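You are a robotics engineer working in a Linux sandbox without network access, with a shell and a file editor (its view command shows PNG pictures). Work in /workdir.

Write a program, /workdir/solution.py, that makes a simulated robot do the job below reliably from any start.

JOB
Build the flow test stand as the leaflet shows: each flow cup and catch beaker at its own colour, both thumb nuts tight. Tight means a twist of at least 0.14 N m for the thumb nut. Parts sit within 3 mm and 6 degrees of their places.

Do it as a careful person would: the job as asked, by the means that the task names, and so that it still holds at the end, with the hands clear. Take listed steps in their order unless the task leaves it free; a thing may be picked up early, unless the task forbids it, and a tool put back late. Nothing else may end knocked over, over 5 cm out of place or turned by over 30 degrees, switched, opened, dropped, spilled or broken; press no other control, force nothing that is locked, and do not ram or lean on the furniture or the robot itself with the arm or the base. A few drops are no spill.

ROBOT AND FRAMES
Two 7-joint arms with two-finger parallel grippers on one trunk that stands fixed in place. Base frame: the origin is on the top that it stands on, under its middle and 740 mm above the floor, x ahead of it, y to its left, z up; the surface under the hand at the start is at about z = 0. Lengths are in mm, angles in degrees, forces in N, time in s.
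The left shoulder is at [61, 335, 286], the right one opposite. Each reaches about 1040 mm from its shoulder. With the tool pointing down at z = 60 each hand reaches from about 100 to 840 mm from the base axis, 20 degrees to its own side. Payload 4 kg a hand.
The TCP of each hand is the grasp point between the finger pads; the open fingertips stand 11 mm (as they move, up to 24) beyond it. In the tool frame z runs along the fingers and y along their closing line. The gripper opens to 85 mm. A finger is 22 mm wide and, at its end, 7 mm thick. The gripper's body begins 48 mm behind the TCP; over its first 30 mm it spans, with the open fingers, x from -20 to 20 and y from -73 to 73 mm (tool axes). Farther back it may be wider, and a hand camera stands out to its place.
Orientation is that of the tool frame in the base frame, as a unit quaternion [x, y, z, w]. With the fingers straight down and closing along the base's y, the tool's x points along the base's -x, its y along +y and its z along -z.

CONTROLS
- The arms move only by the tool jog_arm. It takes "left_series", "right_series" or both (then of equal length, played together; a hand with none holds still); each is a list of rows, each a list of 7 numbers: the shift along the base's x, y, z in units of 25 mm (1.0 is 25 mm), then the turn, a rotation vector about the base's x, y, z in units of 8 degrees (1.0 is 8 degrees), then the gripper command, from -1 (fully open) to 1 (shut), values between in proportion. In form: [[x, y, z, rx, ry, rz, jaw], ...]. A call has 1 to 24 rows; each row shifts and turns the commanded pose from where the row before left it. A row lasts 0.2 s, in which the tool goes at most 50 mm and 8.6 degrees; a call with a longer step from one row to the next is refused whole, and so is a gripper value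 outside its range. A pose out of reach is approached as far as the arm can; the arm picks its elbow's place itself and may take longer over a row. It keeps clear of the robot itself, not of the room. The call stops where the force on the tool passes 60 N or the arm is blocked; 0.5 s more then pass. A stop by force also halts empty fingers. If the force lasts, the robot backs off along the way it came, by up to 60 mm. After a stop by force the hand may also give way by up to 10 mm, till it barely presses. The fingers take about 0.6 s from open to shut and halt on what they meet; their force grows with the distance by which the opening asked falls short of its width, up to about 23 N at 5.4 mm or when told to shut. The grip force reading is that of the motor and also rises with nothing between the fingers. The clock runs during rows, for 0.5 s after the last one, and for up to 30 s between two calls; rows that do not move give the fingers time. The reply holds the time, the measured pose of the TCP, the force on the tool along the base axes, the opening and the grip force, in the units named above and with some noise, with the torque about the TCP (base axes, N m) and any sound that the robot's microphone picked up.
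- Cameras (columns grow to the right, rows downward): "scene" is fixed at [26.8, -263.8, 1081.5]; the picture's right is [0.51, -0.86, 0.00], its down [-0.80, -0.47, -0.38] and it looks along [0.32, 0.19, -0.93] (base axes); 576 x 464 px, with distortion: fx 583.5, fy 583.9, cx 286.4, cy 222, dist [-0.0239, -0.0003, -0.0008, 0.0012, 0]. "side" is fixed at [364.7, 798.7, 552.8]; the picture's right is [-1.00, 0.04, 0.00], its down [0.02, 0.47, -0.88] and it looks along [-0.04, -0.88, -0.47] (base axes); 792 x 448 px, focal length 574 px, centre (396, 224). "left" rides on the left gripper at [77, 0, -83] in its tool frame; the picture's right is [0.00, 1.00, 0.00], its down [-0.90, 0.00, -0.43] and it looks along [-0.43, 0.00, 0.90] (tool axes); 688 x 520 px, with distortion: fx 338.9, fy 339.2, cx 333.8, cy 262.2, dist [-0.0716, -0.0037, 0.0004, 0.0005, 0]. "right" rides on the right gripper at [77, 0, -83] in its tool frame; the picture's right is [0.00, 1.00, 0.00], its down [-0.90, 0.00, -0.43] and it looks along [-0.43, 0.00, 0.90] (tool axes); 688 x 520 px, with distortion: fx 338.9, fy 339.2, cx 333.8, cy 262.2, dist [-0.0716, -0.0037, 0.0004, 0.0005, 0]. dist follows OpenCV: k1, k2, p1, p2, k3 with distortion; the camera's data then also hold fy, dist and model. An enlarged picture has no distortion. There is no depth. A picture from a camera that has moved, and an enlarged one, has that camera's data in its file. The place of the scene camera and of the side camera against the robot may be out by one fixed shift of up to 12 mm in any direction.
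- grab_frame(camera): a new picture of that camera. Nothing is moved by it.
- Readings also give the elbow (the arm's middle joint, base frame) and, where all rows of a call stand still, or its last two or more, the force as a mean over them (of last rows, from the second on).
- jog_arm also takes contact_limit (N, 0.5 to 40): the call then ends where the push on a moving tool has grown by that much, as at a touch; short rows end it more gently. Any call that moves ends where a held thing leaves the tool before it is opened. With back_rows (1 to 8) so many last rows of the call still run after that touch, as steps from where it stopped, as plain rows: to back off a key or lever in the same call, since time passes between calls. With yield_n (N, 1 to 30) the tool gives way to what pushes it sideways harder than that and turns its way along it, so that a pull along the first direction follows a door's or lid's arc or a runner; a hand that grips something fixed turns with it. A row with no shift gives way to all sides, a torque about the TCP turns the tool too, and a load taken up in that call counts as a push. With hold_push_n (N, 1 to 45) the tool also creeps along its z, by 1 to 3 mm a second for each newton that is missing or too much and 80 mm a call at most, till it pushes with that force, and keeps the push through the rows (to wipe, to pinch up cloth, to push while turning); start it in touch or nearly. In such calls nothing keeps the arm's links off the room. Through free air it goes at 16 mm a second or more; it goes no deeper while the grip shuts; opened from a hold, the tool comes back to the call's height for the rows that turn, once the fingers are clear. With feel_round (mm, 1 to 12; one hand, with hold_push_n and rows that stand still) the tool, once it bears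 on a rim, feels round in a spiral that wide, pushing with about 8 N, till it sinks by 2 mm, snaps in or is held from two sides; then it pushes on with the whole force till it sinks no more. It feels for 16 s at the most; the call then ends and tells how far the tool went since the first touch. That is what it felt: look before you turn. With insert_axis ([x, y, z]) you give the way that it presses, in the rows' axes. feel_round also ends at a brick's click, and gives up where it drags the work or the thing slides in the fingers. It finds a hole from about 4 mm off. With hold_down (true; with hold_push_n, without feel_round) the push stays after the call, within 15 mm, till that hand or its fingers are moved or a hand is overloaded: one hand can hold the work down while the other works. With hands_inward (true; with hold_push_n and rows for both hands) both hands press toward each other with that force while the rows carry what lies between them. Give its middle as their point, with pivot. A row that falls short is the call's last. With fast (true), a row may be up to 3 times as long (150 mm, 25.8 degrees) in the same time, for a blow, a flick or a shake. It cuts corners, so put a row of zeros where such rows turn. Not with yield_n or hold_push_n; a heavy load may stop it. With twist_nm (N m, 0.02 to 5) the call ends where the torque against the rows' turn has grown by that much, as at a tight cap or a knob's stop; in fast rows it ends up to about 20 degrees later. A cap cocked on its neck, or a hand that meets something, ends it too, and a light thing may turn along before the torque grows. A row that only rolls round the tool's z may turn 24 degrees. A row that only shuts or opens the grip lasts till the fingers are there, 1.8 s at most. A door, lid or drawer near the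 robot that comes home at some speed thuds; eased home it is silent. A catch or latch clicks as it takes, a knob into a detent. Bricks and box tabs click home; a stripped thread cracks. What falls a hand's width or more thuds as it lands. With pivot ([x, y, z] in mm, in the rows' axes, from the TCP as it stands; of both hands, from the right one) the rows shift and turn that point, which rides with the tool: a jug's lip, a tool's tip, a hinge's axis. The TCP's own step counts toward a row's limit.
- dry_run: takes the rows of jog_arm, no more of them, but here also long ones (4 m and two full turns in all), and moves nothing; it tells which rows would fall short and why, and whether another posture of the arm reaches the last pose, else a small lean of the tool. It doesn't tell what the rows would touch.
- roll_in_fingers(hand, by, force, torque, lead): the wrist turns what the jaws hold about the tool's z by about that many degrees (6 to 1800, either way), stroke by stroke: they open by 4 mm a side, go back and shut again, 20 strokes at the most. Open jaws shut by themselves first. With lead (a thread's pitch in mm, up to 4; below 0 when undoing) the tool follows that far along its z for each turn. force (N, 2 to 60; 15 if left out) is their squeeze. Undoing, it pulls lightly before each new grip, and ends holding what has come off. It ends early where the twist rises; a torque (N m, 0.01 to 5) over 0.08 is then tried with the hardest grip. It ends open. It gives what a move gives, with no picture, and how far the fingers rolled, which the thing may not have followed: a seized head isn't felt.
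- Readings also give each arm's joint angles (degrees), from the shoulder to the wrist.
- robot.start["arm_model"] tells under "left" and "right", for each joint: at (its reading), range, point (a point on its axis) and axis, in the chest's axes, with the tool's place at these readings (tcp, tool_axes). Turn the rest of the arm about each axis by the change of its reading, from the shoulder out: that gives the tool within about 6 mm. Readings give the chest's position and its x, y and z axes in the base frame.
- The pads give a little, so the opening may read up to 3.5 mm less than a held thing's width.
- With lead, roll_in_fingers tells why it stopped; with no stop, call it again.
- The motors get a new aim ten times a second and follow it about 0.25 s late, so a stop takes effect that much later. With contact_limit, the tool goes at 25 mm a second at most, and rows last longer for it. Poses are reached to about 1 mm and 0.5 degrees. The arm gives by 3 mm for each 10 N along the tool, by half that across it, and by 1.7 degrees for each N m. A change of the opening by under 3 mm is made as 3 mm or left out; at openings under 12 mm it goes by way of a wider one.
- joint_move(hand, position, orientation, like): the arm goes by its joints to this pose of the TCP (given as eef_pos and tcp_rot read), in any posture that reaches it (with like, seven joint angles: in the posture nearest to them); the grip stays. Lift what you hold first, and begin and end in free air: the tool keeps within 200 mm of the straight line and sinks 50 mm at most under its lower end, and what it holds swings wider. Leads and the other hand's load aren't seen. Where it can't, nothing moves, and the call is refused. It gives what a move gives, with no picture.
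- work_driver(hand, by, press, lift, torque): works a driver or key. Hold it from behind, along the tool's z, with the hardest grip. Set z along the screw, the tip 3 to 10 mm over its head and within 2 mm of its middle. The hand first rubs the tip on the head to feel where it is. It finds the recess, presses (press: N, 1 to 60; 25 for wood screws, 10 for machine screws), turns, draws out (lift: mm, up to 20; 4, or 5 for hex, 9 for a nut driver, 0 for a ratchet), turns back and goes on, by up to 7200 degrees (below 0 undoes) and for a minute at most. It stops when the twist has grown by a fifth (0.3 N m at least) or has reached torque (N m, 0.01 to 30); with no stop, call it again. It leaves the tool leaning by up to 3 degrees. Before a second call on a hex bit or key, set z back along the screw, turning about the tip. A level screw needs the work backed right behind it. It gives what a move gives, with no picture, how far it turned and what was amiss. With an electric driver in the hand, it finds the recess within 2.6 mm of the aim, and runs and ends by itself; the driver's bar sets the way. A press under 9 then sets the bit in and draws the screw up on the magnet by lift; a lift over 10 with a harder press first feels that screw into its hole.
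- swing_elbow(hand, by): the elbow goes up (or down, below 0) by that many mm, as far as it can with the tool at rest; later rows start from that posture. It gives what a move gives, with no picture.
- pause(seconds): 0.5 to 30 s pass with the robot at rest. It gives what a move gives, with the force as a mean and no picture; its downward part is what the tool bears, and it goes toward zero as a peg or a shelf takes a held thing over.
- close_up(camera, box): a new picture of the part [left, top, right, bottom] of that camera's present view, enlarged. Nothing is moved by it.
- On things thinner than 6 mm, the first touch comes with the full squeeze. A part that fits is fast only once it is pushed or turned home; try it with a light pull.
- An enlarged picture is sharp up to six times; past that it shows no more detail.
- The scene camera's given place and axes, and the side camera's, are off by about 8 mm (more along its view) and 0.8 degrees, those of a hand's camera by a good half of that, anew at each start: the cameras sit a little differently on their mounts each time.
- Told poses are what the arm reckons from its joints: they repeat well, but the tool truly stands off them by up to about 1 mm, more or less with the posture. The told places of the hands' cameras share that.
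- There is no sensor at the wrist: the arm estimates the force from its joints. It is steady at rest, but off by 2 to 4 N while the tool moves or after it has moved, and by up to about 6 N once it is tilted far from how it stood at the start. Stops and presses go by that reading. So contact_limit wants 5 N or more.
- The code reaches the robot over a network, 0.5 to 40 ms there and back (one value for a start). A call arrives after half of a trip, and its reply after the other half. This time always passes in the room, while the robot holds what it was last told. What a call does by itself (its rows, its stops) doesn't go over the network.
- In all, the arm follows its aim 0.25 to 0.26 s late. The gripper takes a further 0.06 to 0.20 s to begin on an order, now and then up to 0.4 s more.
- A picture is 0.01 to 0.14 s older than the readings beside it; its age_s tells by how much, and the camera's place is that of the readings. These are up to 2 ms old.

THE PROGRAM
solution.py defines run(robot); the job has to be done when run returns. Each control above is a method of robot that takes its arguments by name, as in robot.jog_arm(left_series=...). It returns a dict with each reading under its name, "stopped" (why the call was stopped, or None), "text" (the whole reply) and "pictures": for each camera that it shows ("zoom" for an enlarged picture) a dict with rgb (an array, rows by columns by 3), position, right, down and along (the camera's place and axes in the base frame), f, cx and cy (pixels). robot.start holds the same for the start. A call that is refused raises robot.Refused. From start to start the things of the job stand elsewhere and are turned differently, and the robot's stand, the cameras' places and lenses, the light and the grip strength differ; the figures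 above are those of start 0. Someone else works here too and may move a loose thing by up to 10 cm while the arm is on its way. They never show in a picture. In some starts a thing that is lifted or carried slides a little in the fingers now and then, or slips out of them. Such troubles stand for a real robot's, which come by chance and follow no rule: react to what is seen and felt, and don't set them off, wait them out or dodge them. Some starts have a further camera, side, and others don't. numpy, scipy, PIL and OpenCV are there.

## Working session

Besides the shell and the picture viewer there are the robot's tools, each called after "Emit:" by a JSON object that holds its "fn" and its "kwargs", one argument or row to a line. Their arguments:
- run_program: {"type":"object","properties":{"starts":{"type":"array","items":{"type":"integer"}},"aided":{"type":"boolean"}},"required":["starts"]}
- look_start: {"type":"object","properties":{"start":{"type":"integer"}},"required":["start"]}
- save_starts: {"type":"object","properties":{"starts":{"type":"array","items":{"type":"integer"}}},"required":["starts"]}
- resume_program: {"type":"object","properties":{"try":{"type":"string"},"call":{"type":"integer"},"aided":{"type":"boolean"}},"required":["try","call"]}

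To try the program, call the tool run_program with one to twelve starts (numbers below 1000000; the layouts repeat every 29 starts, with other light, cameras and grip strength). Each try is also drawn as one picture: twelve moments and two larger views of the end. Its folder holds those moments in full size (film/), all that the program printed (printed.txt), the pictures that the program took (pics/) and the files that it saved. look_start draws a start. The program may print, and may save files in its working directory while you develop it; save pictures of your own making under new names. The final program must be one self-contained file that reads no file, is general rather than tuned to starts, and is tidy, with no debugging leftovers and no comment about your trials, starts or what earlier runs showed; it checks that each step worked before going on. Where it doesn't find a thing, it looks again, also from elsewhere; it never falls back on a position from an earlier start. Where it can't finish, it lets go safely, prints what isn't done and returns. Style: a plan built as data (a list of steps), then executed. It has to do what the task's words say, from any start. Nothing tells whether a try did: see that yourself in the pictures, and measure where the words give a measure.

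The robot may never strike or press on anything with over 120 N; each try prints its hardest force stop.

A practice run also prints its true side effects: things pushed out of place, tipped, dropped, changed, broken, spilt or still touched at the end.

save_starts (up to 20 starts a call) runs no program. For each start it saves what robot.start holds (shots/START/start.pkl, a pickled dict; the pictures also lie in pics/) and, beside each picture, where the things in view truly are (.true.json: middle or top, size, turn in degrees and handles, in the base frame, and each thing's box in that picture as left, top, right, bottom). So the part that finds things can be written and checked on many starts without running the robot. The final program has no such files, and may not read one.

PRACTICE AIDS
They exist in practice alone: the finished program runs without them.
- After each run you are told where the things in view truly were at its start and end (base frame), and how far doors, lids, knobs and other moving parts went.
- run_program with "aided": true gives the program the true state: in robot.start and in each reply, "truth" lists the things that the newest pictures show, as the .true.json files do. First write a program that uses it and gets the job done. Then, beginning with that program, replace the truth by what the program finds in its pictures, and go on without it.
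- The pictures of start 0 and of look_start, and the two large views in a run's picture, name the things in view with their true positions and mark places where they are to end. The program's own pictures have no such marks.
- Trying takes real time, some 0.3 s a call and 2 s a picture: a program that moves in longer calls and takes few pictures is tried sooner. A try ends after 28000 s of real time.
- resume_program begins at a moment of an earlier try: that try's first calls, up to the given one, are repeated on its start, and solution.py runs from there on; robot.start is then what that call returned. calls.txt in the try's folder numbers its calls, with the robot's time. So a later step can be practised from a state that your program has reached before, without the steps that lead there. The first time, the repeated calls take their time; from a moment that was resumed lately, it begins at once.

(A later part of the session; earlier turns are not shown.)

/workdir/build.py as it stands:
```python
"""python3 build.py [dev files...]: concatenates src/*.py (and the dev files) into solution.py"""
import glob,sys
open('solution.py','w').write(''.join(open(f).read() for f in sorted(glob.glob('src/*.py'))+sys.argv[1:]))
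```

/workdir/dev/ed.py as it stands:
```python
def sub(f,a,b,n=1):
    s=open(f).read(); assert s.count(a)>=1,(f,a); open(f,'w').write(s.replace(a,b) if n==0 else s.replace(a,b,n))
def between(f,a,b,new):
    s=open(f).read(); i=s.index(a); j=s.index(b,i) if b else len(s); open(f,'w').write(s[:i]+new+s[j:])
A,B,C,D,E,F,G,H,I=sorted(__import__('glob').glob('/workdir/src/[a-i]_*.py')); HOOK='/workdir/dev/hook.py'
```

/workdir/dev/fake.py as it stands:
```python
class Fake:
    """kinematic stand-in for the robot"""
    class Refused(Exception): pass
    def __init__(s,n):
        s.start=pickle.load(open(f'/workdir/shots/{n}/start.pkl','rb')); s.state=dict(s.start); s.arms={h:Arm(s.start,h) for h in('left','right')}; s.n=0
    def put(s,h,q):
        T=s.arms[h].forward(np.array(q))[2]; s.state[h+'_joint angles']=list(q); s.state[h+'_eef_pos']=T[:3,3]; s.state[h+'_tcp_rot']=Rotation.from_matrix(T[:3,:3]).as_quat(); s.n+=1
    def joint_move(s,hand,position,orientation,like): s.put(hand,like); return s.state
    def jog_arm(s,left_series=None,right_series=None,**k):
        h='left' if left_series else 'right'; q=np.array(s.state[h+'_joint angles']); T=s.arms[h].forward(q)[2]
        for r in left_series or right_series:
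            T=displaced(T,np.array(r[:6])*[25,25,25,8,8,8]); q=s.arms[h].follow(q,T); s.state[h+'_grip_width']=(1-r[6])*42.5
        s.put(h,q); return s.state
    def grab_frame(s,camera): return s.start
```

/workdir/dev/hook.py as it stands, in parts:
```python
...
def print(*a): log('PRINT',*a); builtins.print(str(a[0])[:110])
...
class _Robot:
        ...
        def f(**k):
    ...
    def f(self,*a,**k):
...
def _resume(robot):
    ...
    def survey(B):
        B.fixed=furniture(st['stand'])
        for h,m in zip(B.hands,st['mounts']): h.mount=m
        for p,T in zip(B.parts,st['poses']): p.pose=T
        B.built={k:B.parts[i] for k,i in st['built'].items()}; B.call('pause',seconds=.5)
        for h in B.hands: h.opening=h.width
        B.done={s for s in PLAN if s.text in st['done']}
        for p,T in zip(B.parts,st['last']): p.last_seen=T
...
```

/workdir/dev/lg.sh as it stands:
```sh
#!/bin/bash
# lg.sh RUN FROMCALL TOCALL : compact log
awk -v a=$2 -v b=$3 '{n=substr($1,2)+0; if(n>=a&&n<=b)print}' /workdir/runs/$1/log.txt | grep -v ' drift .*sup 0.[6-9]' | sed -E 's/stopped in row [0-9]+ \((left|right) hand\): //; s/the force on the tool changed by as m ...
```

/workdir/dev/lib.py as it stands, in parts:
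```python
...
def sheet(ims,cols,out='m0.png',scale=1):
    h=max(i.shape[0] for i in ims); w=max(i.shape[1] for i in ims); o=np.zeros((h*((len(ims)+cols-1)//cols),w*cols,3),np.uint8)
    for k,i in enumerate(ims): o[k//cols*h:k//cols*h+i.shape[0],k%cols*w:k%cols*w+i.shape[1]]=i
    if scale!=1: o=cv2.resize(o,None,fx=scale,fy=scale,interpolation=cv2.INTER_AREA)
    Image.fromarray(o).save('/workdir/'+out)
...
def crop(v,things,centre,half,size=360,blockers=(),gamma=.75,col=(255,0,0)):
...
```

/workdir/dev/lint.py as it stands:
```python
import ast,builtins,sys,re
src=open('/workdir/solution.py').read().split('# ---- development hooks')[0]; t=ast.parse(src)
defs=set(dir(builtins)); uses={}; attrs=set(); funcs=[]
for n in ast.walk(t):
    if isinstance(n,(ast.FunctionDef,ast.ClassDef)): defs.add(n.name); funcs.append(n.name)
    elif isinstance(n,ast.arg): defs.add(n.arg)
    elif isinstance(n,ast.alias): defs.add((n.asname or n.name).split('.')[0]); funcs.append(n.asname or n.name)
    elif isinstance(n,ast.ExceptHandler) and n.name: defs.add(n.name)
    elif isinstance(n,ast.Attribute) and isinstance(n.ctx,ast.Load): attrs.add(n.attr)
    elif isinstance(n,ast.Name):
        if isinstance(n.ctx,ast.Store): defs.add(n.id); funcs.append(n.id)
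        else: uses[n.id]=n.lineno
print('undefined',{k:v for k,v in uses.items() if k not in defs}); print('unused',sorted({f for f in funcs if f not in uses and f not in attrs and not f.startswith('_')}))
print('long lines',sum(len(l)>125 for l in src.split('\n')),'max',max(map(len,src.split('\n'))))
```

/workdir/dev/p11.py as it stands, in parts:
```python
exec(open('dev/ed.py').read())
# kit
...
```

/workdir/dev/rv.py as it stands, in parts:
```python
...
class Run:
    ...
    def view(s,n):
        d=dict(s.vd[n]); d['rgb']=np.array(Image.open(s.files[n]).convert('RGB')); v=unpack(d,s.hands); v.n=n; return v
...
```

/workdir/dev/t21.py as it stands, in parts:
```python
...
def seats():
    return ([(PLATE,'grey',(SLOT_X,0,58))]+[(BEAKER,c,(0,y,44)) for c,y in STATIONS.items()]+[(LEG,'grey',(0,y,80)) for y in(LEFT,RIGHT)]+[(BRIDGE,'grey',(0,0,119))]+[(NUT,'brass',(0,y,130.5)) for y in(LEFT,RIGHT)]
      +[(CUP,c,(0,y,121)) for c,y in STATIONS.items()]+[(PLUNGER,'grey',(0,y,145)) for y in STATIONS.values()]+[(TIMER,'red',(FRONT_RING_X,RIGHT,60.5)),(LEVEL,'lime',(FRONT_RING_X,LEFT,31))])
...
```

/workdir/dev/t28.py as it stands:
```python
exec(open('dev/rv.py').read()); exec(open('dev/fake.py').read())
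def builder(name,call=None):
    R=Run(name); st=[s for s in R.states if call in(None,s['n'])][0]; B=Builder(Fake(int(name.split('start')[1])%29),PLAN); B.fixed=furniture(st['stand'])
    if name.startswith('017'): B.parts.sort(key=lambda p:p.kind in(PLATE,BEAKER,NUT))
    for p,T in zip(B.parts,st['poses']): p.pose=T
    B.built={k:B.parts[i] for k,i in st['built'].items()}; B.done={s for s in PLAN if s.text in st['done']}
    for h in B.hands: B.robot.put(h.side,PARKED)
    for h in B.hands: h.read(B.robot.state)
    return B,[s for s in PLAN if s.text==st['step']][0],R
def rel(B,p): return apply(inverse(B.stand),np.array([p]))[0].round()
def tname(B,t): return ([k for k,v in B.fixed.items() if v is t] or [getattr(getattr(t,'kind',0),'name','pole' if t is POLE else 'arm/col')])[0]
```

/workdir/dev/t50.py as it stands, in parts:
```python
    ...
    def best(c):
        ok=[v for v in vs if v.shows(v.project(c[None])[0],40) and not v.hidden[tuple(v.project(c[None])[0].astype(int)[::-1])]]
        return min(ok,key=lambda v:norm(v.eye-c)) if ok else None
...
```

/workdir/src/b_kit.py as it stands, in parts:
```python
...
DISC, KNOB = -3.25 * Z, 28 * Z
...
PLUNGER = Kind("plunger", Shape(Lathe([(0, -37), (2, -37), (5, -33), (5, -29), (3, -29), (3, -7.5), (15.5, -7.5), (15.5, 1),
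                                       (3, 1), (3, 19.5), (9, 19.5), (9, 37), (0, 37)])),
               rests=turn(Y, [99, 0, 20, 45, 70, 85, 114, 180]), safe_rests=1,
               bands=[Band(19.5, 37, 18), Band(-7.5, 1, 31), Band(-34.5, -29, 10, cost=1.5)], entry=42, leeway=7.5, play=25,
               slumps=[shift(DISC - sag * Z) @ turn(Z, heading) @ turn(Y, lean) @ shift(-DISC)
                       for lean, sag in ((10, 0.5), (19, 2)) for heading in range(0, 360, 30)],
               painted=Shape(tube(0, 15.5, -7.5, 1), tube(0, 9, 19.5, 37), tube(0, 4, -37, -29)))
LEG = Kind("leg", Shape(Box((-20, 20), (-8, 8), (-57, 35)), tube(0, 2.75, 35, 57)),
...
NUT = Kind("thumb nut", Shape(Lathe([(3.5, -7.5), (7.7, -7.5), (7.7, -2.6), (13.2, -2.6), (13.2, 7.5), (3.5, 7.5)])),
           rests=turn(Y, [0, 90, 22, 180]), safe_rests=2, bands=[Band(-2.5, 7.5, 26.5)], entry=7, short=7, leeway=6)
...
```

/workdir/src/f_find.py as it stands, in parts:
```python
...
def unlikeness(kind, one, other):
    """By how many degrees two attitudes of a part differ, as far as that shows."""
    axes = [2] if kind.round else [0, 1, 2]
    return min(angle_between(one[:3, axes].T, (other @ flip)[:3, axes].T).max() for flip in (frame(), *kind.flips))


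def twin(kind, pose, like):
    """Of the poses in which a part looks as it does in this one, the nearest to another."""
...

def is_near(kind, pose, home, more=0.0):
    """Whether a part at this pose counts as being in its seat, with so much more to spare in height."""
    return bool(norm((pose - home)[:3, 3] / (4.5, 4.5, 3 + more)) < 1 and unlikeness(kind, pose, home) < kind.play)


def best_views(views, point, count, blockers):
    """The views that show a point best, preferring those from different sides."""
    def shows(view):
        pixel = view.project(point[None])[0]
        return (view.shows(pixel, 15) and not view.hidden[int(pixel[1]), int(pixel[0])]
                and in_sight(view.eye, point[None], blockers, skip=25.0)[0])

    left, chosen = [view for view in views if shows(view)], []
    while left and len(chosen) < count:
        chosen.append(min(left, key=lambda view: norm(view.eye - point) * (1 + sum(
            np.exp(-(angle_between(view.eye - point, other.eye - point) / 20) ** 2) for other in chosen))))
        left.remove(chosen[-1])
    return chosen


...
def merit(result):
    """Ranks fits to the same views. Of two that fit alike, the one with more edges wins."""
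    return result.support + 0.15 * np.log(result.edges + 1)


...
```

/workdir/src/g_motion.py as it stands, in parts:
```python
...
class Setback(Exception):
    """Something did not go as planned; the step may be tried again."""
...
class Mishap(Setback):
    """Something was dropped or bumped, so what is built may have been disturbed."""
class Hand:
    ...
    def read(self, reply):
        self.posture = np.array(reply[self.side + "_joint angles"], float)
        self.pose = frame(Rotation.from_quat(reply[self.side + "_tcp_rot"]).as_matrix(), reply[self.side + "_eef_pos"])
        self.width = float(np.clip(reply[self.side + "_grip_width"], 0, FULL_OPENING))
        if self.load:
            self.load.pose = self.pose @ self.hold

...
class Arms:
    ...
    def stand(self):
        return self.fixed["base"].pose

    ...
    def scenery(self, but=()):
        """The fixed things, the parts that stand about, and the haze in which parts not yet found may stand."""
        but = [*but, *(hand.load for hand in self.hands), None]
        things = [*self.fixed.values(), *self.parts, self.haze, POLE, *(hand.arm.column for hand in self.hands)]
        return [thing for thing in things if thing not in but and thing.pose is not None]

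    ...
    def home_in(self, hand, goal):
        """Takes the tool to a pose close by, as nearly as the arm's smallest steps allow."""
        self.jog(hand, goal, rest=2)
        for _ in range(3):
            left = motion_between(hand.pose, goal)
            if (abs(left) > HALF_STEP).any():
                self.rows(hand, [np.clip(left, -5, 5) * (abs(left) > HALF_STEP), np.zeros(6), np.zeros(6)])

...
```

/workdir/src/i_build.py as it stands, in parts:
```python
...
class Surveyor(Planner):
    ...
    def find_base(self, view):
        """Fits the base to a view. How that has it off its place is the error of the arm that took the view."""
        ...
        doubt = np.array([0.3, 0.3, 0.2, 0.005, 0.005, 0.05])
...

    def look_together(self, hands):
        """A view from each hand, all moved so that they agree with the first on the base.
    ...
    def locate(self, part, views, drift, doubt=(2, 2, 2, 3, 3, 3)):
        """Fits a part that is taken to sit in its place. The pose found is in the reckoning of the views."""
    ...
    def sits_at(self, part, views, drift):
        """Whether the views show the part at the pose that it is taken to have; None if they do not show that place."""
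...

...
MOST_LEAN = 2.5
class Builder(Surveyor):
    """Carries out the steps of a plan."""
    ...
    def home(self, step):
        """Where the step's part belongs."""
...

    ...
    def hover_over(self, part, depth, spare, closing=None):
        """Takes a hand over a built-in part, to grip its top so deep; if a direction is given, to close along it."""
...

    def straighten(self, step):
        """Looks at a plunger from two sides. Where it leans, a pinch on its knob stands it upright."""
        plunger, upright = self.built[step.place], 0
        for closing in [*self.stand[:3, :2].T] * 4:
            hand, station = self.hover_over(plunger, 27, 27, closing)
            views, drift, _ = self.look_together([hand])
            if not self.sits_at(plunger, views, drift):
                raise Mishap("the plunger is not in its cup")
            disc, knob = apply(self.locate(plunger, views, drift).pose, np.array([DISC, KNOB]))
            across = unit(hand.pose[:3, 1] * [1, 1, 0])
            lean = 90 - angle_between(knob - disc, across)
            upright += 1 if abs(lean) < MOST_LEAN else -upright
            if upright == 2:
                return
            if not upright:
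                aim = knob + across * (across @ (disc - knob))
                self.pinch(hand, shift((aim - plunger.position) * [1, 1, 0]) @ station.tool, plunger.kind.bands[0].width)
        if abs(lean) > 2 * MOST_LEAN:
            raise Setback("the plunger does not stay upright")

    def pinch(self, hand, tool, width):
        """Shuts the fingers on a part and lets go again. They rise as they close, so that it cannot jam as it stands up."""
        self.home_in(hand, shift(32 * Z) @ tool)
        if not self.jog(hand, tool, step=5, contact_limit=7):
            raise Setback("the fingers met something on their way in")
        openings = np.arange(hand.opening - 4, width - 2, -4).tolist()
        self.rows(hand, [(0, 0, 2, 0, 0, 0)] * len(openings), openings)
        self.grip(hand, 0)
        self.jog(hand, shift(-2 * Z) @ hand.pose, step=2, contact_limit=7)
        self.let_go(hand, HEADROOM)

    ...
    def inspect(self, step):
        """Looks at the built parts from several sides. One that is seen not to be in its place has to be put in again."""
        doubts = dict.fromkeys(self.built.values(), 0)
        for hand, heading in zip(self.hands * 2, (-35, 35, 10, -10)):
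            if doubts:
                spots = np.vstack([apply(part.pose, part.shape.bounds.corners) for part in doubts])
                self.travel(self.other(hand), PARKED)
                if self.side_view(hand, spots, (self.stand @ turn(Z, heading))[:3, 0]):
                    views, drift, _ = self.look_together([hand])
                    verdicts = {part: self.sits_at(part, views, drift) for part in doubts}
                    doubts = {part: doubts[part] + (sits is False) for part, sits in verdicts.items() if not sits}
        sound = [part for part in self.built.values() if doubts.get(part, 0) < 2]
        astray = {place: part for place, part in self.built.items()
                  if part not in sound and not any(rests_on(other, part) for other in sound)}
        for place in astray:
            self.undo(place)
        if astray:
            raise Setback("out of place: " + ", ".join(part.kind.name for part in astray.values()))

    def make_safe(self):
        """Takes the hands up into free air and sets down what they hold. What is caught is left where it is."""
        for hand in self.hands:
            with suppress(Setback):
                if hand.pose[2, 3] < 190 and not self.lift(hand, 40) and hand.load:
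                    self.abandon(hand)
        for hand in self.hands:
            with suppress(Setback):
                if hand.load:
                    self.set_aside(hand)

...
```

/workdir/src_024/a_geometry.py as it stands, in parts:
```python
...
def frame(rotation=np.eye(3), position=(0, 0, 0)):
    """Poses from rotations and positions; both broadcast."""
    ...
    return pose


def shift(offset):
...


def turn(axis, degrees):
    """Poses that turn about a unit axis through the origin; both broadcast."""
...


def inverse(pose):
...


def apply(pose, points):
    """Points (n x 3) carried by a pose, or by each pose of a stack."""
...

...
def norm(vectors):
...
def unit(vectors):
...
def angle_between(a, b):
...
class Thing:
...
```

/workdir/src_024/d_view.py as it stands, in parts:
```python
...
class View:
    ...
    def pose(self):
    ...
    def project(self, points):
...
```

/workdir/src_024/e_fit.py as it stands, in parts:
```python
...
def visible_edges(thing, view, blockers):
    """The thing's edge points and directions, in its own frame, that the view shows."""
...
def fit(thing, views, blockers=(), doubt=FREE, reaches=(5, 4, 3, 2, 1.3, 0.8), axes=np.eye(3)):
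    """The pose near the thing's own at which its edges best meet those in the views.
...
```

View /workdir/m0.png

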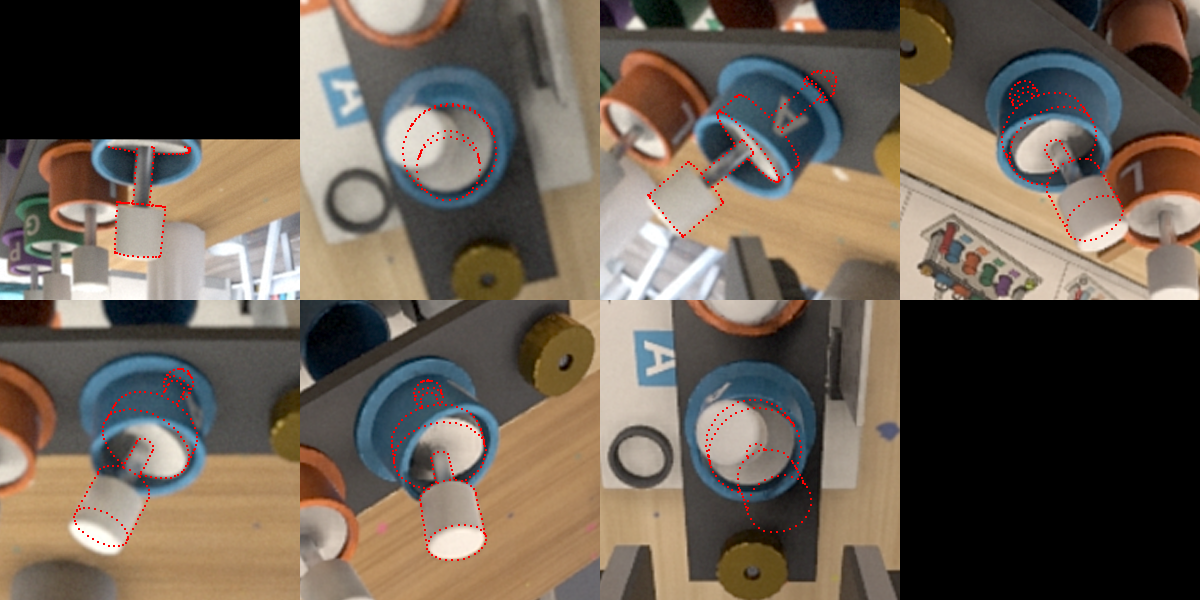

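```bash
cd /workdir && sed -i 's/((10, 0.5), (19, 2))/((12, 0.6), (23, 2.3))/; s/leeway=7.5, play=25/leeway=7.5, play=30/' src/b_kit.py && cat > dev/t54.py <<'E'
exec(open('dev/t28.py').read())
B,step,R=builder('024_start153',1394); p=B.built[step.place]; p.pose=B.home(step); ims=[]
for q,(k,c) in zip(B.built.values(),B.built.items()): q.pose=twin(q.kind,B.stand@shift(k),q.pose)
for n in(1399,1424):
    v=R.view(n); base=B.find_base(v); drift=base.pose@inverse(B.stand); others=[Thing(t.shape,drift@t.pose) for t in B.scenery([p])]
    rs=[fit(Thing(p.shape,drift@p.pose@s),[v],others,(2,2,2,3,3,3),(3,2,1.3,.8,.6)) for s in(frame(),*PLUNGER.slumps)]
    for r in sorted(rs,key=lambda r:-merit(r))[:7]: print(n,round(r.support,2),r.edges,(r.pose-drift@p.pose)[:3,3].round(1),r.pose[:3,2].round(2))
    r=max(rs,key=lambda r:r.pose[:3,2]@[-.07,.38,.92]); print('  true',round(r.support,2),r.edges,(r.pose-drift@p.pose)[:3,3].round(1),r.pose[:3,2].round(2))
    im=crop(v,[],p.position,35,500); pts,_=visible_edges(Thing(p.shape,r.pose),v,others); c=p.position; u=v.project(c[None])[0]; rr=35*v.focal[0]/((c-v.eye)@v.pose[:3,2]); k=250/rr
    M=np.array([[k,0,250-k*u[0]],[0,k,250-k*u[1]]]); im=cv2.warpAffine(v.rgb,M,(500,500),flags=cv2.INTER_CUBIC)
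    for x,y in np.rint(v.project(apply(r.pose,pts))*k+M[:,2]).astype(int): im[y:y+2,x:x+2]=(255,0,0)
    ims.append(im)
sheet(ims,2)
E
python3 dev/t54.py
```

```text
1399 0.85 102 [-0.9  1.3 -1.9] [-0.15  0.43  0.89]
1399 0.54 107 [-1.5  1.2 -2.6] [0.04 0.39 0.92]
1399 0.49 97 [-0.2  0.  -0.6] [-0.22  0.02  0.98]
1399 0.44 107 [-0.5 -1.  -2.3] [-0.34 -0.21  0.92]
1399 0.43 112 [-0.1  0.2 -0.4] [-0.21 -0.14  0.97]
1399 0.43 110 [-0.5 -0.1 -2.4] [ 0.38 -0.18  0.91]
1399 0.42 115 [-0.  -0.5 -0.2] [ 0.09 -0.19  0.98]
  true 0.85 102 [-0.9  1.3 -1.9] [-0.15  0.43  0.89]
1424 0.47 90 [-1.   2.4 -3.1] [-0.18  0.31  0.93]
1424 0.44 109 [ 0.1  0.9 -0. ] [-0.05 -0.03  1.  ]
1424 0.48 83 [-0.7  2.2 -3.3] [0.09 0.31 0.95]
1424 0.46 96 [ 1.  -0.6 -0.4] [ 0.21 -0.02  0.98]
1424 0.41 111 [-0.2 -0.6 -0.9] [-0.11 -0.2   0.97]
1424 0.42 100 [ 1.6  0.2 -2.3] [0.33 0.19 0.93]
1424 0.4 103 [ 1.5 -0.8 -2.4] [0.38 0.01 0.92]
  true 0.47 90 [-1.   2.4 -3.1] [-0.18  0.31  0.93]
```

View /workdir/m0.png

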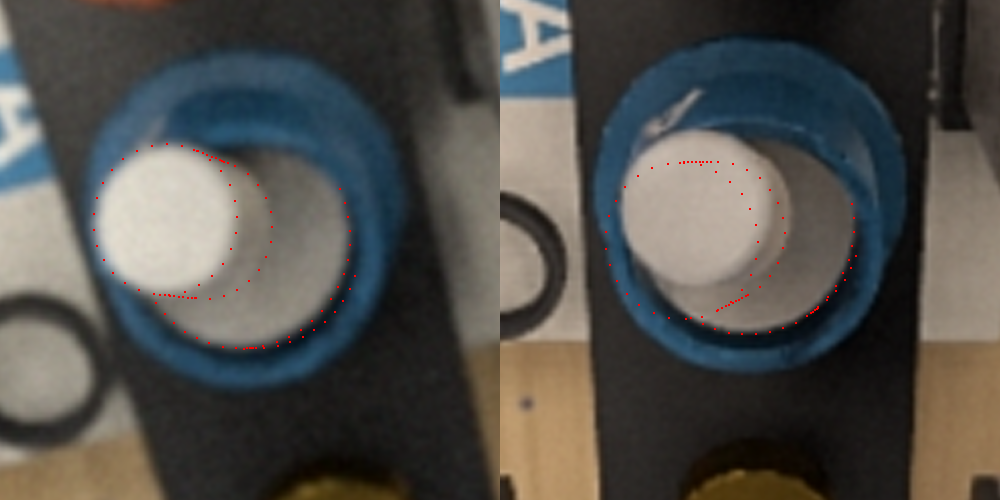

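```bash
cd /workdir && cat > dev/p12.py <<'EE'
exec(open('dev/ed.py').read())
between(B,'               slumps=[','               painted=','''               slumps=[shift(DISC - sag * Z) @ turn(Z, heading) @ turn(Y, lean) @ shift(-DISC)
                       for lean, sag, step in ((9, 0.3, 45), (18, 1, 30), (26, 2, 20)) for heading in range(0, 360, step)],
''')
sub(B,'play=30','play=35')
between(F,'def is_near(','def best_views','''def is_near(kind, pose, home, more=0.0):
    """Whether a part at this pose counts as being in its seat, with so much more to spare."""
    return bool(norm((pose - home)[:3, 3]) < 4.5 + more and unlikeness(kind, pose, home) < kind.play)


''')
between(I,'    def straighten(self','    def pinch(self','''    def straighten(self, step):
        """Looks at a plunger from two sides. Where it leans or is hard to make out, a pinch on its knob stands it up."""
        plunger, upright, unseen = self.built[step.place], 0, 0
        for closing in [*self.stand[:3, :2].T] * 4:
            hand, station = self.hover_over(plunger, 30, 35, closing)
            views, drift, _ = self.look_together([hand])
            seen = self.sits_at(plunger, views, drift)
            unseen += not seen
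            if unseen > 2:
                raise Mishap("the plunger is not in its cup")
            pose = self.locate(plunger, views, drift).pose if seen else drift @ plunger.pose
            (disc, knob), across = apply(pose, np.array([DISC, KNOB])), unit(hand.pose[:3, 1] * [1, 1, 0])
            lean = abs(90 - angle_between(knob - disc, across)) if seen else np.inf
            upright += 1 if lean < MOST_LEAN else -upright
            if upright == 2:
                return
            if not upright:
                aim = knob + across * (across @ (disc - knob))
                self.pinch(hand, shift((aim - plunger.position) * [1, 1, 0]) @ station.tool, plunger.kind.bands[0].width)
        if lean > 2 * MOST_LEAN:
            raise Setback("the plunger does not stay upright")

''')
sub(I,'self.home_in(hand, shift(32 * Z) @ tool)','self.home_in(hand, shift(35 * Z) @ tool)')
sub(HOOK,"""        B.built={k:B.parts[i] for k,i in st['built'].items()}; B.call""","""        for k,i in st['built'].items():
            if B.parts[i].kind is not NUT: B.parts[i].pose=twin(B.parts[i].kind,B.stand@shift(k),B.parts[i].pose)
        B.built={k:B.parts[i] for k,i in st['built'].items()}; B.call""")
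EE
python3 dev/p12.py; python3 dev/t53.py; python3 build.py; python3 dev/lint.py; python3 build.py dev/hook.py; echo "024_start153 1394" > dev/resume.txt; sed -n '1393,1397p' runs/024_start153/calls.txt | cut -c1-100
python3 - <<'E'
# leans of plungers at the last look
exec(open('dev/rv.py').read())
L=[]
for d in sorted(glob.glob('runs/02[124]_start*')):
    R=Run(os.path.basename(d)); s=[s for s in R.states if 'last look' in s['step']]
    if s: L+=[(angle_between(f['pose'][:3,2],Z).round(1)) for f in R.fits if f['name']=='plunger' and f['n'][0]>s[0]['n'] and f['support']>.5]
print(len(L),np.sort(L)[::-1][:20])
E
```

```text
1394 0.79 123 [ 1.3  1.4 -1.9] [-0.15  0.44  0.89] 27.0 True 0.8
1399 0.84 106 [-1.   1.2 -1.9] [-0.15  0.43  0.89] 27.0 True 0.8
1403 0.78 124 [ 0.1  1.8 -2.2] [-0.13  0.39  0.91] 24.0 True 0.8
1409 0.8 143 [-3.   0.8 -2.3] [-0.13  0.42  0.9 ] 26.0 True 0.8
1415 0.87 122 [ 0.7  2.5 -1.2] [-0.13  0.41  0.9 ] 25.0 True 0.9
1421 0.96 116 [ 0.6  2.6 -2.6] [-0.13  0.4   0.91] 25.0 True 0.9
1424 0.94 103 [-1.   2.4 -3.2] [-0.13  0.42  0.9 ] 26.0 True 0.9
undefined {}
unused ['run', 'total']
long lines 0 max 125
1393 3245.3 s jog_arm
1394 3245.3 s grab_frame
1395 3247.7 s joint_move
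1396 3250.0 s joint_move
1397 3251.2 s jog_arm
67 [3.9 3.7 3.6 3.5 3.4 3.3 3.3 3.2 3.2 3.1 3.1 3.  3.  2.8 2.8 2.7 2.7 2.7 2.6 2.6]
```

```bash
cd /workdir && cat > dev/p13.py <<'EE'
exec(open('dev/ed.py').read())
sub(I,'''                    verdicts = {part: self.sits_at(part, views, drift) for part in doubts}
''','''                    verdicts = {part: self.sits_at(part, views, drift) for part in doubts}
                    self.note_leaning([part for part, sits in verdicts.items() if sits], views, drift)
''')
sub(I,'''    def make_safe(self):''','''    def note_leaning(self, parts, views, drift):
        """Has those of the parts straightened once more that have toppled in their seats."""
        for step in self.plan:
            part = self.built.get(step.place)
            if step.action is Builder.straighten and part in parts:
                if angle_between(self.locate(part, views, drift).pose[:3, 2], Z) > 2 * MOST_LEAN:
                    self.done.discard(step)

    def make_safe(self):''')
EE
python3 dev/p13.py; python3 build.py; python3 dev/lint.py; python3 build.py dev/hook.py
```

```text
undefined {}
unused ['run', 'total']
long lines 0 max 125
```

Emit:
{"fn": "resume_program", "kwargs": {
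  "try": "runs/024_start153",
  "call": 1394
}}

```text
start 153: the program ran to its end; ended at 3795 s after 349 calls; force stops 0; side effects: none; picture: runs/025_start153/film.png
truly, at the start (base frame, mm): stand leg middle [409.0, -416.0, 66.0], turned 54.0 degrees; stand leg middle [515.0, -385.0, 66.0], turned -99.0 degrees; cup bridge middle [493.0, 10.0, 23.0], turned -90.0 degrees; catch beaker middle [433.0, -242.0, 30.0], turned 158.0 degrees; flow cup middle [290.0, 304.0, 37.0], turned 99.0 degrees; cup plunger middle [206.0, 154.0, 22.0], turned -123.0 degrees; catch beaker middle [130.0, -86.0, 21.0], turned -37.0 degrees; flow cup middle [487.0, 245.0, 39.0], turned -90.0 degrees; cup plunger middle [162.0, 163.0, 37.0], turned 96.0 degrees; catch beaker middle [509.0, -244.0, 30.0], turned 10.0 degrees; flow cup middle [178.0, 243.0, 28.0], turned -147.0 degrees; cup plunger middle [349.0, 504.0, 15.0], turned 100.0 degrees; catch beaker middle [335.0, -225.0, 30.0], turned -90.0 degrees; flow cup middle [411.0, 245.0, 39.0], turned -90.0 degrees; cup plunger middle [513.0, 375.0, 24.0], turned 39.0 degrees; ruled plate middle [373.0, -380.0, 44.0], turned 0.0 degrees
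truly, at the end (base frame, mm): stand leg middle [348.0, -132.0, 80.0], turned 89.0 degrees; stand leg middle [348.0, 152.0, 80.0], turned -91.0 degrees; cup bridge middle [348.0, 11.0, 119.0], turned -90.0 degrees; catch beaker middle [348.0, 97.0, 44.0], turned -152.0 degrees; flow cup middle [348.0, 97.0, 121.0], turned 61.0 degrees; cup plunger middle [347.0, -78.0, 146.0], turned -151.0 degrees; catch beaker middle [348.0, 39.0, 44.0], turned -148.0 degrees; flow cup middle [348.0, 39.0, 121.0], turned -120.0 degrees; cup plunger middle [349.0, 97.0, 146.0], turned 67.0 degrees; catch beaker middle [348.0, -19.0, 44.0], turned 29.0 degrees; flow cup middle [347.0, -20.0, 121.0], turned 179.0 degrees; cup plunger middle [348.0, 39.0, 146.0], turned 2.0 degrees; catch beaker middle [349.0, -77.0, 44.0], turned -124.0 degrees; flow cup middle [347.0, -77.0, 121.0], turned -149.0 degrees; cup plunger middle [347.0, -20.0, 146.0], turned 120.0 degrees; ruled plate middle [393.0, 10.0, 58.0], turned 90.0 degrees
plunger upright in the blue cup: the plunger does not stay upright
The stand is built.
```

```bash
cd /workdir; bash dev/lg.sh 025_start153 0 2000 130 | grep -v -E ' firm|against|drift' | uniq | grep -E 'sits_at plunger|PINCH|STOP|STEP|PRINT' | awk '!/sits_at/{print;next} {k=$1; if(!(k in b)||$7>b[k]){b[k]=$7; l[k]=$0}; if(k!=p&&p!="")print l[p]; p=k}' | head -60
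```

```text
[1395 3246s] ==== STEP plunger upright in the blue cup rss 147 cpu 2
[1409 3268s] PINCHED right
[1400 3253s] sits_at plunger 1v sup 0.84 n 104 [-0.9 0.1 0.5 0. -3.3 1.6]
[1421 3288s] PINCHED right
[1413 3274s] sits_at plunger 1v sup 0.86 n 107 [0.4 0.9 -0.1 -1.2 -1. 0.6]
[1433 3307s] PINCHED right
[1425 3293s] sits_at plunger 1v sup 0.79 n 87 [0.1 -0.2 0.6 -1.5 3.3 -0.]
[1445 3327s] PINCHED right
[1437 3313s] sits_at plunger 1v sup 0.88 n 85 [0.6 0.7 -0.2 -1.2 2.4 -0.3]
[1458 3347s] PINCHED right
[1449 3332s] sits_at plunger 1v sup 0.74 n 87 [0. -0.3 0.9 1. 5.6 -0.9]
[1471 3368s] PINCHED right
[1462 3353s] sits_at plunger 1v sup 0.86 n 92 [-0.8 0.6 0.7 -4.8 -1.1 0.7]
[1483 3388s] PINCHED right
[1475 3374s] sits_at plunger 1v sup 0.76 n 88 [-0.8 -0.3 0.4 -0.9 -0.2 0.1]
[1496 3409s] PINCHED right
[1496 3409s] PRINT plunger upright in the blue cup: the plunger does not stay upright
[1496 3409s] ==== STEP plunger upright in the blue cup rss 152 cpu 17
[1487 3394s] sits_at plunger 1v sup 0.82 n 84 [-0.4 0.4 -0.2 0. 1.7 -0.3]
[1508 3427s] PINCHED right
[1500 3415s] sits_at plunger 1v sup 0.70 n 92 [-0.3 0.3 0.2 -4.2 5.8 -0.]
[1520 3446s] PINCHED right
[1512 3433s] sits_at plunger 1v sup 0.77 n 82 [-0.2 0.1 -0.1 0.7 1.8 -0.3]
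[1533 3465s] PINCHED right
[1524 3452s] sits_at plunger 1v sup 0.73 n 89 [0.1 0.4 0.3 -3.8 5.6 -0.]
[1545 3485s] PINCHED right
[1537 3471s] sits_at plunger 1v sup 0.78 n 84 [-0.2 0.4 -0.3 1. 1.3 -0.2]
[1557 3504s] PINCHED right
[1549 3491s] sits_at plunger 1v sup 0.72 n 91 [-0.3 0.5 0.4 -3.9 5.3 -0.]
[1570 3524s] PINCHED right
[1561 3509s] sits_at plunger 1v sup 0.77 n 81 [-0. 0. -0.2 1.6 0.8 -0.2]
[1582 3543s] PINCHED right
[1574 3530s] sits_at plunger 1v sup 0.71 n 103 [-0.4 -0. 0.7 -4.4 5.2 0.]
[1596 3565s] PINCHED right
[1596 3565s] ==== STEP sand timer into the right front ring rss 152 cpu 26
[1632 3614s] ==== STEP level into the left front ring rss 163 cpu 31
[1655 3656s] ==== STEP last look at the whole stand rss 164 cpu 35
[1586 3548s] sits_at plunger 1v sup 0.76 n 83 [-0.4 0. -0.3 1.6 1.5 -0.3]
[1669 3683s] ==== STEP plunger upright in the blue cup rss 164 cpu 40
[1662 3668s] sits_at plunger 1v sup 0.87 n 107 [-1.5 -0.2 -0.1 -1.3 -0.3 0.]
[1683 3704s] PINCHED left
[1674 3691s] sits_at plunger 1v sup 0.87 n 111 [-0.2 -0.8 0.2 -6.1 4.4 -0.]
[1696 3724s] PINCHED left
[1687 3710s] sits_at plunger 1v sup 0.86 n 91 [-0.3 0.4 0.4 -1.7 -3.3 0.5]
[1708 3742s] PINCHED left
[1700 3730s] sits_at plunger 1v sup 0.89 n 107 [-0.8 -0.5 -0.5 -3.9 3.5 -0.]
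[1720 3760s] PINCHED left
[1712 3748s] sits_at plunger 1v sup 0.84 n 104 [0.2 0. 0. -4.7 1.3 -0.]
[1733 3779s] PINCHED left
[1724 3766s] sits_at plunger 1v sup 0.86 n 110 [-0.9 -0.5 -0.5 -2.8 2.3 0.]
[1737 3785s] sits_at plunger 1v sup 0.86 n 112 [-0.3 -1. 0.2 -2.1 -0.4 0.]
[1743 3795s] PRINT The stand is built.
```

```bash
cd /workdir && cat > dev/t55.py <<'E'
exec(open('dev/t28.py').read())
R=Run(sys.argv[1]); S=R.stand; best={}
for f in R.fits:
    if f['name']=='plunger' and f['who']=='sits_at' and norm(apply(inverse(S),f['pose'][None,:3,3])[0,:2]-(0,float(sys.argv[2])))<10:
        n=f['n'][0]
        if n not in best or f['support']>best[n]['support']: best[n]=f
mv={int(l.split()[0]):l for l in open(R.dir+'/moves.txt')}
ims=[]
for n,f in sorted(best.items()):
    T=inverse(S)@f['pose']; d=R.vd[n]; tool=inverse(S)@d['tool']
    disc,knob=apply(T,np.array([DISC,KNOB]))
    nxt=[mv[k] for k in range(n+1,n+11) if k in mv and 17<float(mv[k].split(']')[1].split()[0])<19]
    p=apply(inverse(S),np.array([eval('['+nxt[0].split('[')[1].split(']')[0]+']')]))[0].round(1) if nxt else ''
    print(n,d['side'][0],'closing',tool[:2,1].round(1),f"sup {f['support']:.2f}",'lean',np.degrees(np.arcsin(T[:2,2])).round(1),'disc',disc.round(1),'pinch at',p)
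    v=R.view(n); ims.append(crop(v,[Thing(PLUNGER.shape,f['pose'])],f['pose'][:3,3]+5*Z,42,230,col=(255,0,0)))
sheet(ims[:18],6)
E
python3 dev/t55.py 025_start153 -87; sed -n '/^14[2][2-9] /p;/^143[0-3] /p' runs/025_start153/moves.txt | cut -c1-70
```

```text
1400 r closing [ 1.  -0.3] sup 0.84 lean [-8.1 25.4] disc [ -0.4 -86.8 141.2] pinch at [  2.3 -74.9 197. ]
1413 r closing [ 0.3 -1. ] sup 0.86 lean [ 3.2 26.8] disc [  0.3 -86.5 140.6] pinch at [  5.4 -85.  197. ]
1425 r closing [ 1.  -0.3] sup 0.79 lean [11.1  5.9] disc [  0.1 -87.1 143. ] pinch at [  1.6 -82.7 197.3]
1437 r closing [ 0.3 -1. ] sup 0.88 lean [4.7 9.9] disc [  0.4 -86.7 142.2] pinch at [  3.  -84.6 196.8]
1449 r closing [ 1.  -0.3] sup 0.74 lean [8.  7.7] disc [ -0.  -87.2 143.3] pinch at [  1.3 -81.6 197. ]
1462 r closing [ 0.3 -1. ] sup 0.86 lean [6.6 9.3] disc [ -0.9 -86.8 143. ] pinch at [  4.4 -85.  197.4]
1475 r closing [ 1.  -0.3] sup 0.76 lean [7.5 5.4] disc [ -0.5 -87.2 142.8] pinch at [  0.1 -83.5 196.9]
1487 r closing [ 0.3 -1. ] sup 0.82 lean [4.  8.6] disc [ -0.6 -86.7 142.2] pinch at [  2.3 -86.1 197.2]
1500 r closing [ 1.  -0.3] sup 0.70 lean [5.8 4.2] disc [ -0.2 -86.8 142.9] pinch at [  0.9 -83.8 198.3]
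1512 r closing [ 0.3 -1. ] sup 0.77 lean [4.1 7.9] disc [ -0.2 -87.1 142.2] pinch at [  3.1 -86.3 196.4]
1524 r closing [ 1.  -0.3] sup 0.73 lean [5.6 3.8] disc [ -0.  -86.7 143. ] pinch at [  0.7 -83.7 197.2]
1537 r closing [ 0.3 -1. ] sup 0.78 lean [3.6 7.7] disc [ -0.4 -86.8 142. ] pinch at [  3.1 -85.5 197.5]
1549 r closing [ 1.  -0.3] sup 0.72 lean [5.3 3.9] disc [ -0.3 -86.6 143.1] pinch at [  0.6 -83.7 197.4]
1561 r closing [ 0.3 -1. ] sup 0.77 lean [3.1 7.1] disc [ -0.3 -87.  142.1] pinch at [  3.3 -85.4 197.5]
1574 r closing [ 1.  -0.3] sup 0.71 lean [5.2 4.4] disc [ -0.5 -87.2 143.4] pinch at [  0.5 -83.8 197.2]
1586 r closing [ 0.3 -1. ] sup 0.76 lean [3.8 7.1] disc [ -0.6 -87.  142. ] pinch at [  2.4 -85.2 197.3]
1662 r closing [-0.4 -0.7] sup 0.74 lean [3.9 6. ] disc [  0.6 -86.9 142.9] pinch at 
1674 l closing [-1.  0.] sup 0.87 lean [4.4 6.1] disc [  0.  -87.7 143. ] pinch at [ -0.3 -84.1 197.2]
1687 l closing [-0.3 -1. ] sup 0.86 lean [4.5 6.2] disc [ -0.2 -86.4 142.7] pinch at [  0.4 -86.4 197.2]
1700 l closing [-1.  -0.3] sup 0.89 lean [3.5 3.9] disc [ -0.6 -87.  142.3] pinch at [ -0.9 -85.4 197. ]
1712 l closing [-0.3 -1. ] sup 0.84 lean [1.3 4.7] disc [  0.2 -86.9 142.7] pinch at [ -0.  -87.3 196.9]
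1724 l closing [-1.  -0.3] sup 0.86 lean [2.3 2.8] disc [ -0.7 -86.9 142.2] pinch at [ -0.6 -85.7 197.9]
1737 l closing [-0.3 -1. ] sup 0.86 lean [-0.4  2.1] disc [ -0.1 -87.7 142.8] pinch at 
1741 l closing [-1.  -0.3] sup 0.86 lean [0.6 1.5] disc [ -1.  -87.3 141.6] pinch at 
1422 3291.6 joint_move right [347.1, -77.2, 264.3] 57.4 [38.6, 12.8, -
1423 3292.3 jog_arm right [347.1, -77.2, 264.2] 60.1 [38.6, 12.8, -3.0
1424 3293.2 jog_arm right [347.1, -77.2, 264.2] 60.1 [38.6, 12.8, -3.0
1426 3296.5 jog_arm right [349.0, -72.6, 212.0] 60.1 [38.8, 16.8, -3.4
1427 3298.4 jog_arm right [349.4, -72.7, 176.8] 60.1 [40.8, 19.9, -1.1
1428 3300.9 jog_arm right [348.9, -72.9, 197.4] 20.5 [40.6, 17.9, -1.3
1429 3301.8 jog_arm right [349.0, -72.9, 197.3] 17.7 [40.6, 17.9, -1.3
1430 3302.7 jog_arm right [349.3, -72.8, 196.6] 17.7 [40.6, 18.1, -1.4
1431 3303.8 jog_arm right [349.0, -73.0, 195.1] 26.4 [40.6, 18.2, -1.4
1432 3305.3 jog_arm right [349.1, -72.6, 240.6] 26.4 [40.3, 14.8, -1.7
1433 3306.9 jog_arm right [349.1, -72.6, 240.6] 57.4 [40.3, 14.8, -1.7
```

View /workdir/m0.png

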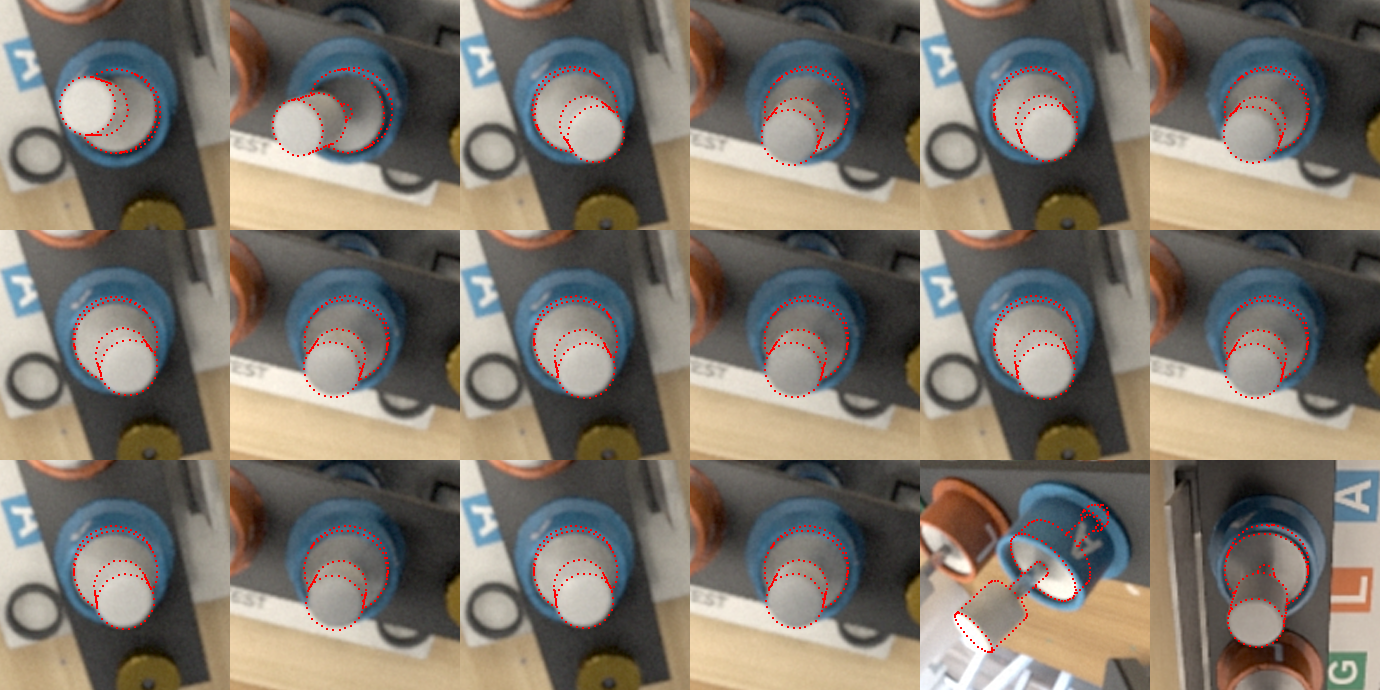

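```bash
cd /workdir && python3 - <<'E'
exec(open('dev/rv.py').read())
tot=0
for d in sorted(glob.glob('runs/02[1234]_start*')):
    R=Run(os.path.basename(d))
    for s,t in zip(R.states,R.states[1:]):
        if 'upright' in s['step']:
            tot+=1; L={}
            for f in R.fits:
                if f['name']=='plunger' and s['n']<f['n'][0]<=t['n']:
                    y=R.vd[f['n'][0]]['tool'][:3,1]; L[f['n'][0]]=round(float(np.degrees(np.arcsin(f['pose'][:3,2]@y))),1)
            if len(L)>2 and '157' not in d and '153' not in d: print(d[5:],s['step'][23:],list(L.values()))
print(tot)
E
```

```text
021_start61 blue cup [-2.6, -1.3, -0.7]
021_start71 purple cup [-0.8, -4.3, -1.2, -1.9]
021_start71 blue cup [-4.5, -3.3, -3.9, -1.3, -1.4]
024_start147 blue cup [-3.6, -0.7, -4.0, -0.9, -3.5, -0.7]
024_start160 blue cup [-0.0, -4.1, 0.4, -3.1, 0.8, -2.7]
88
```

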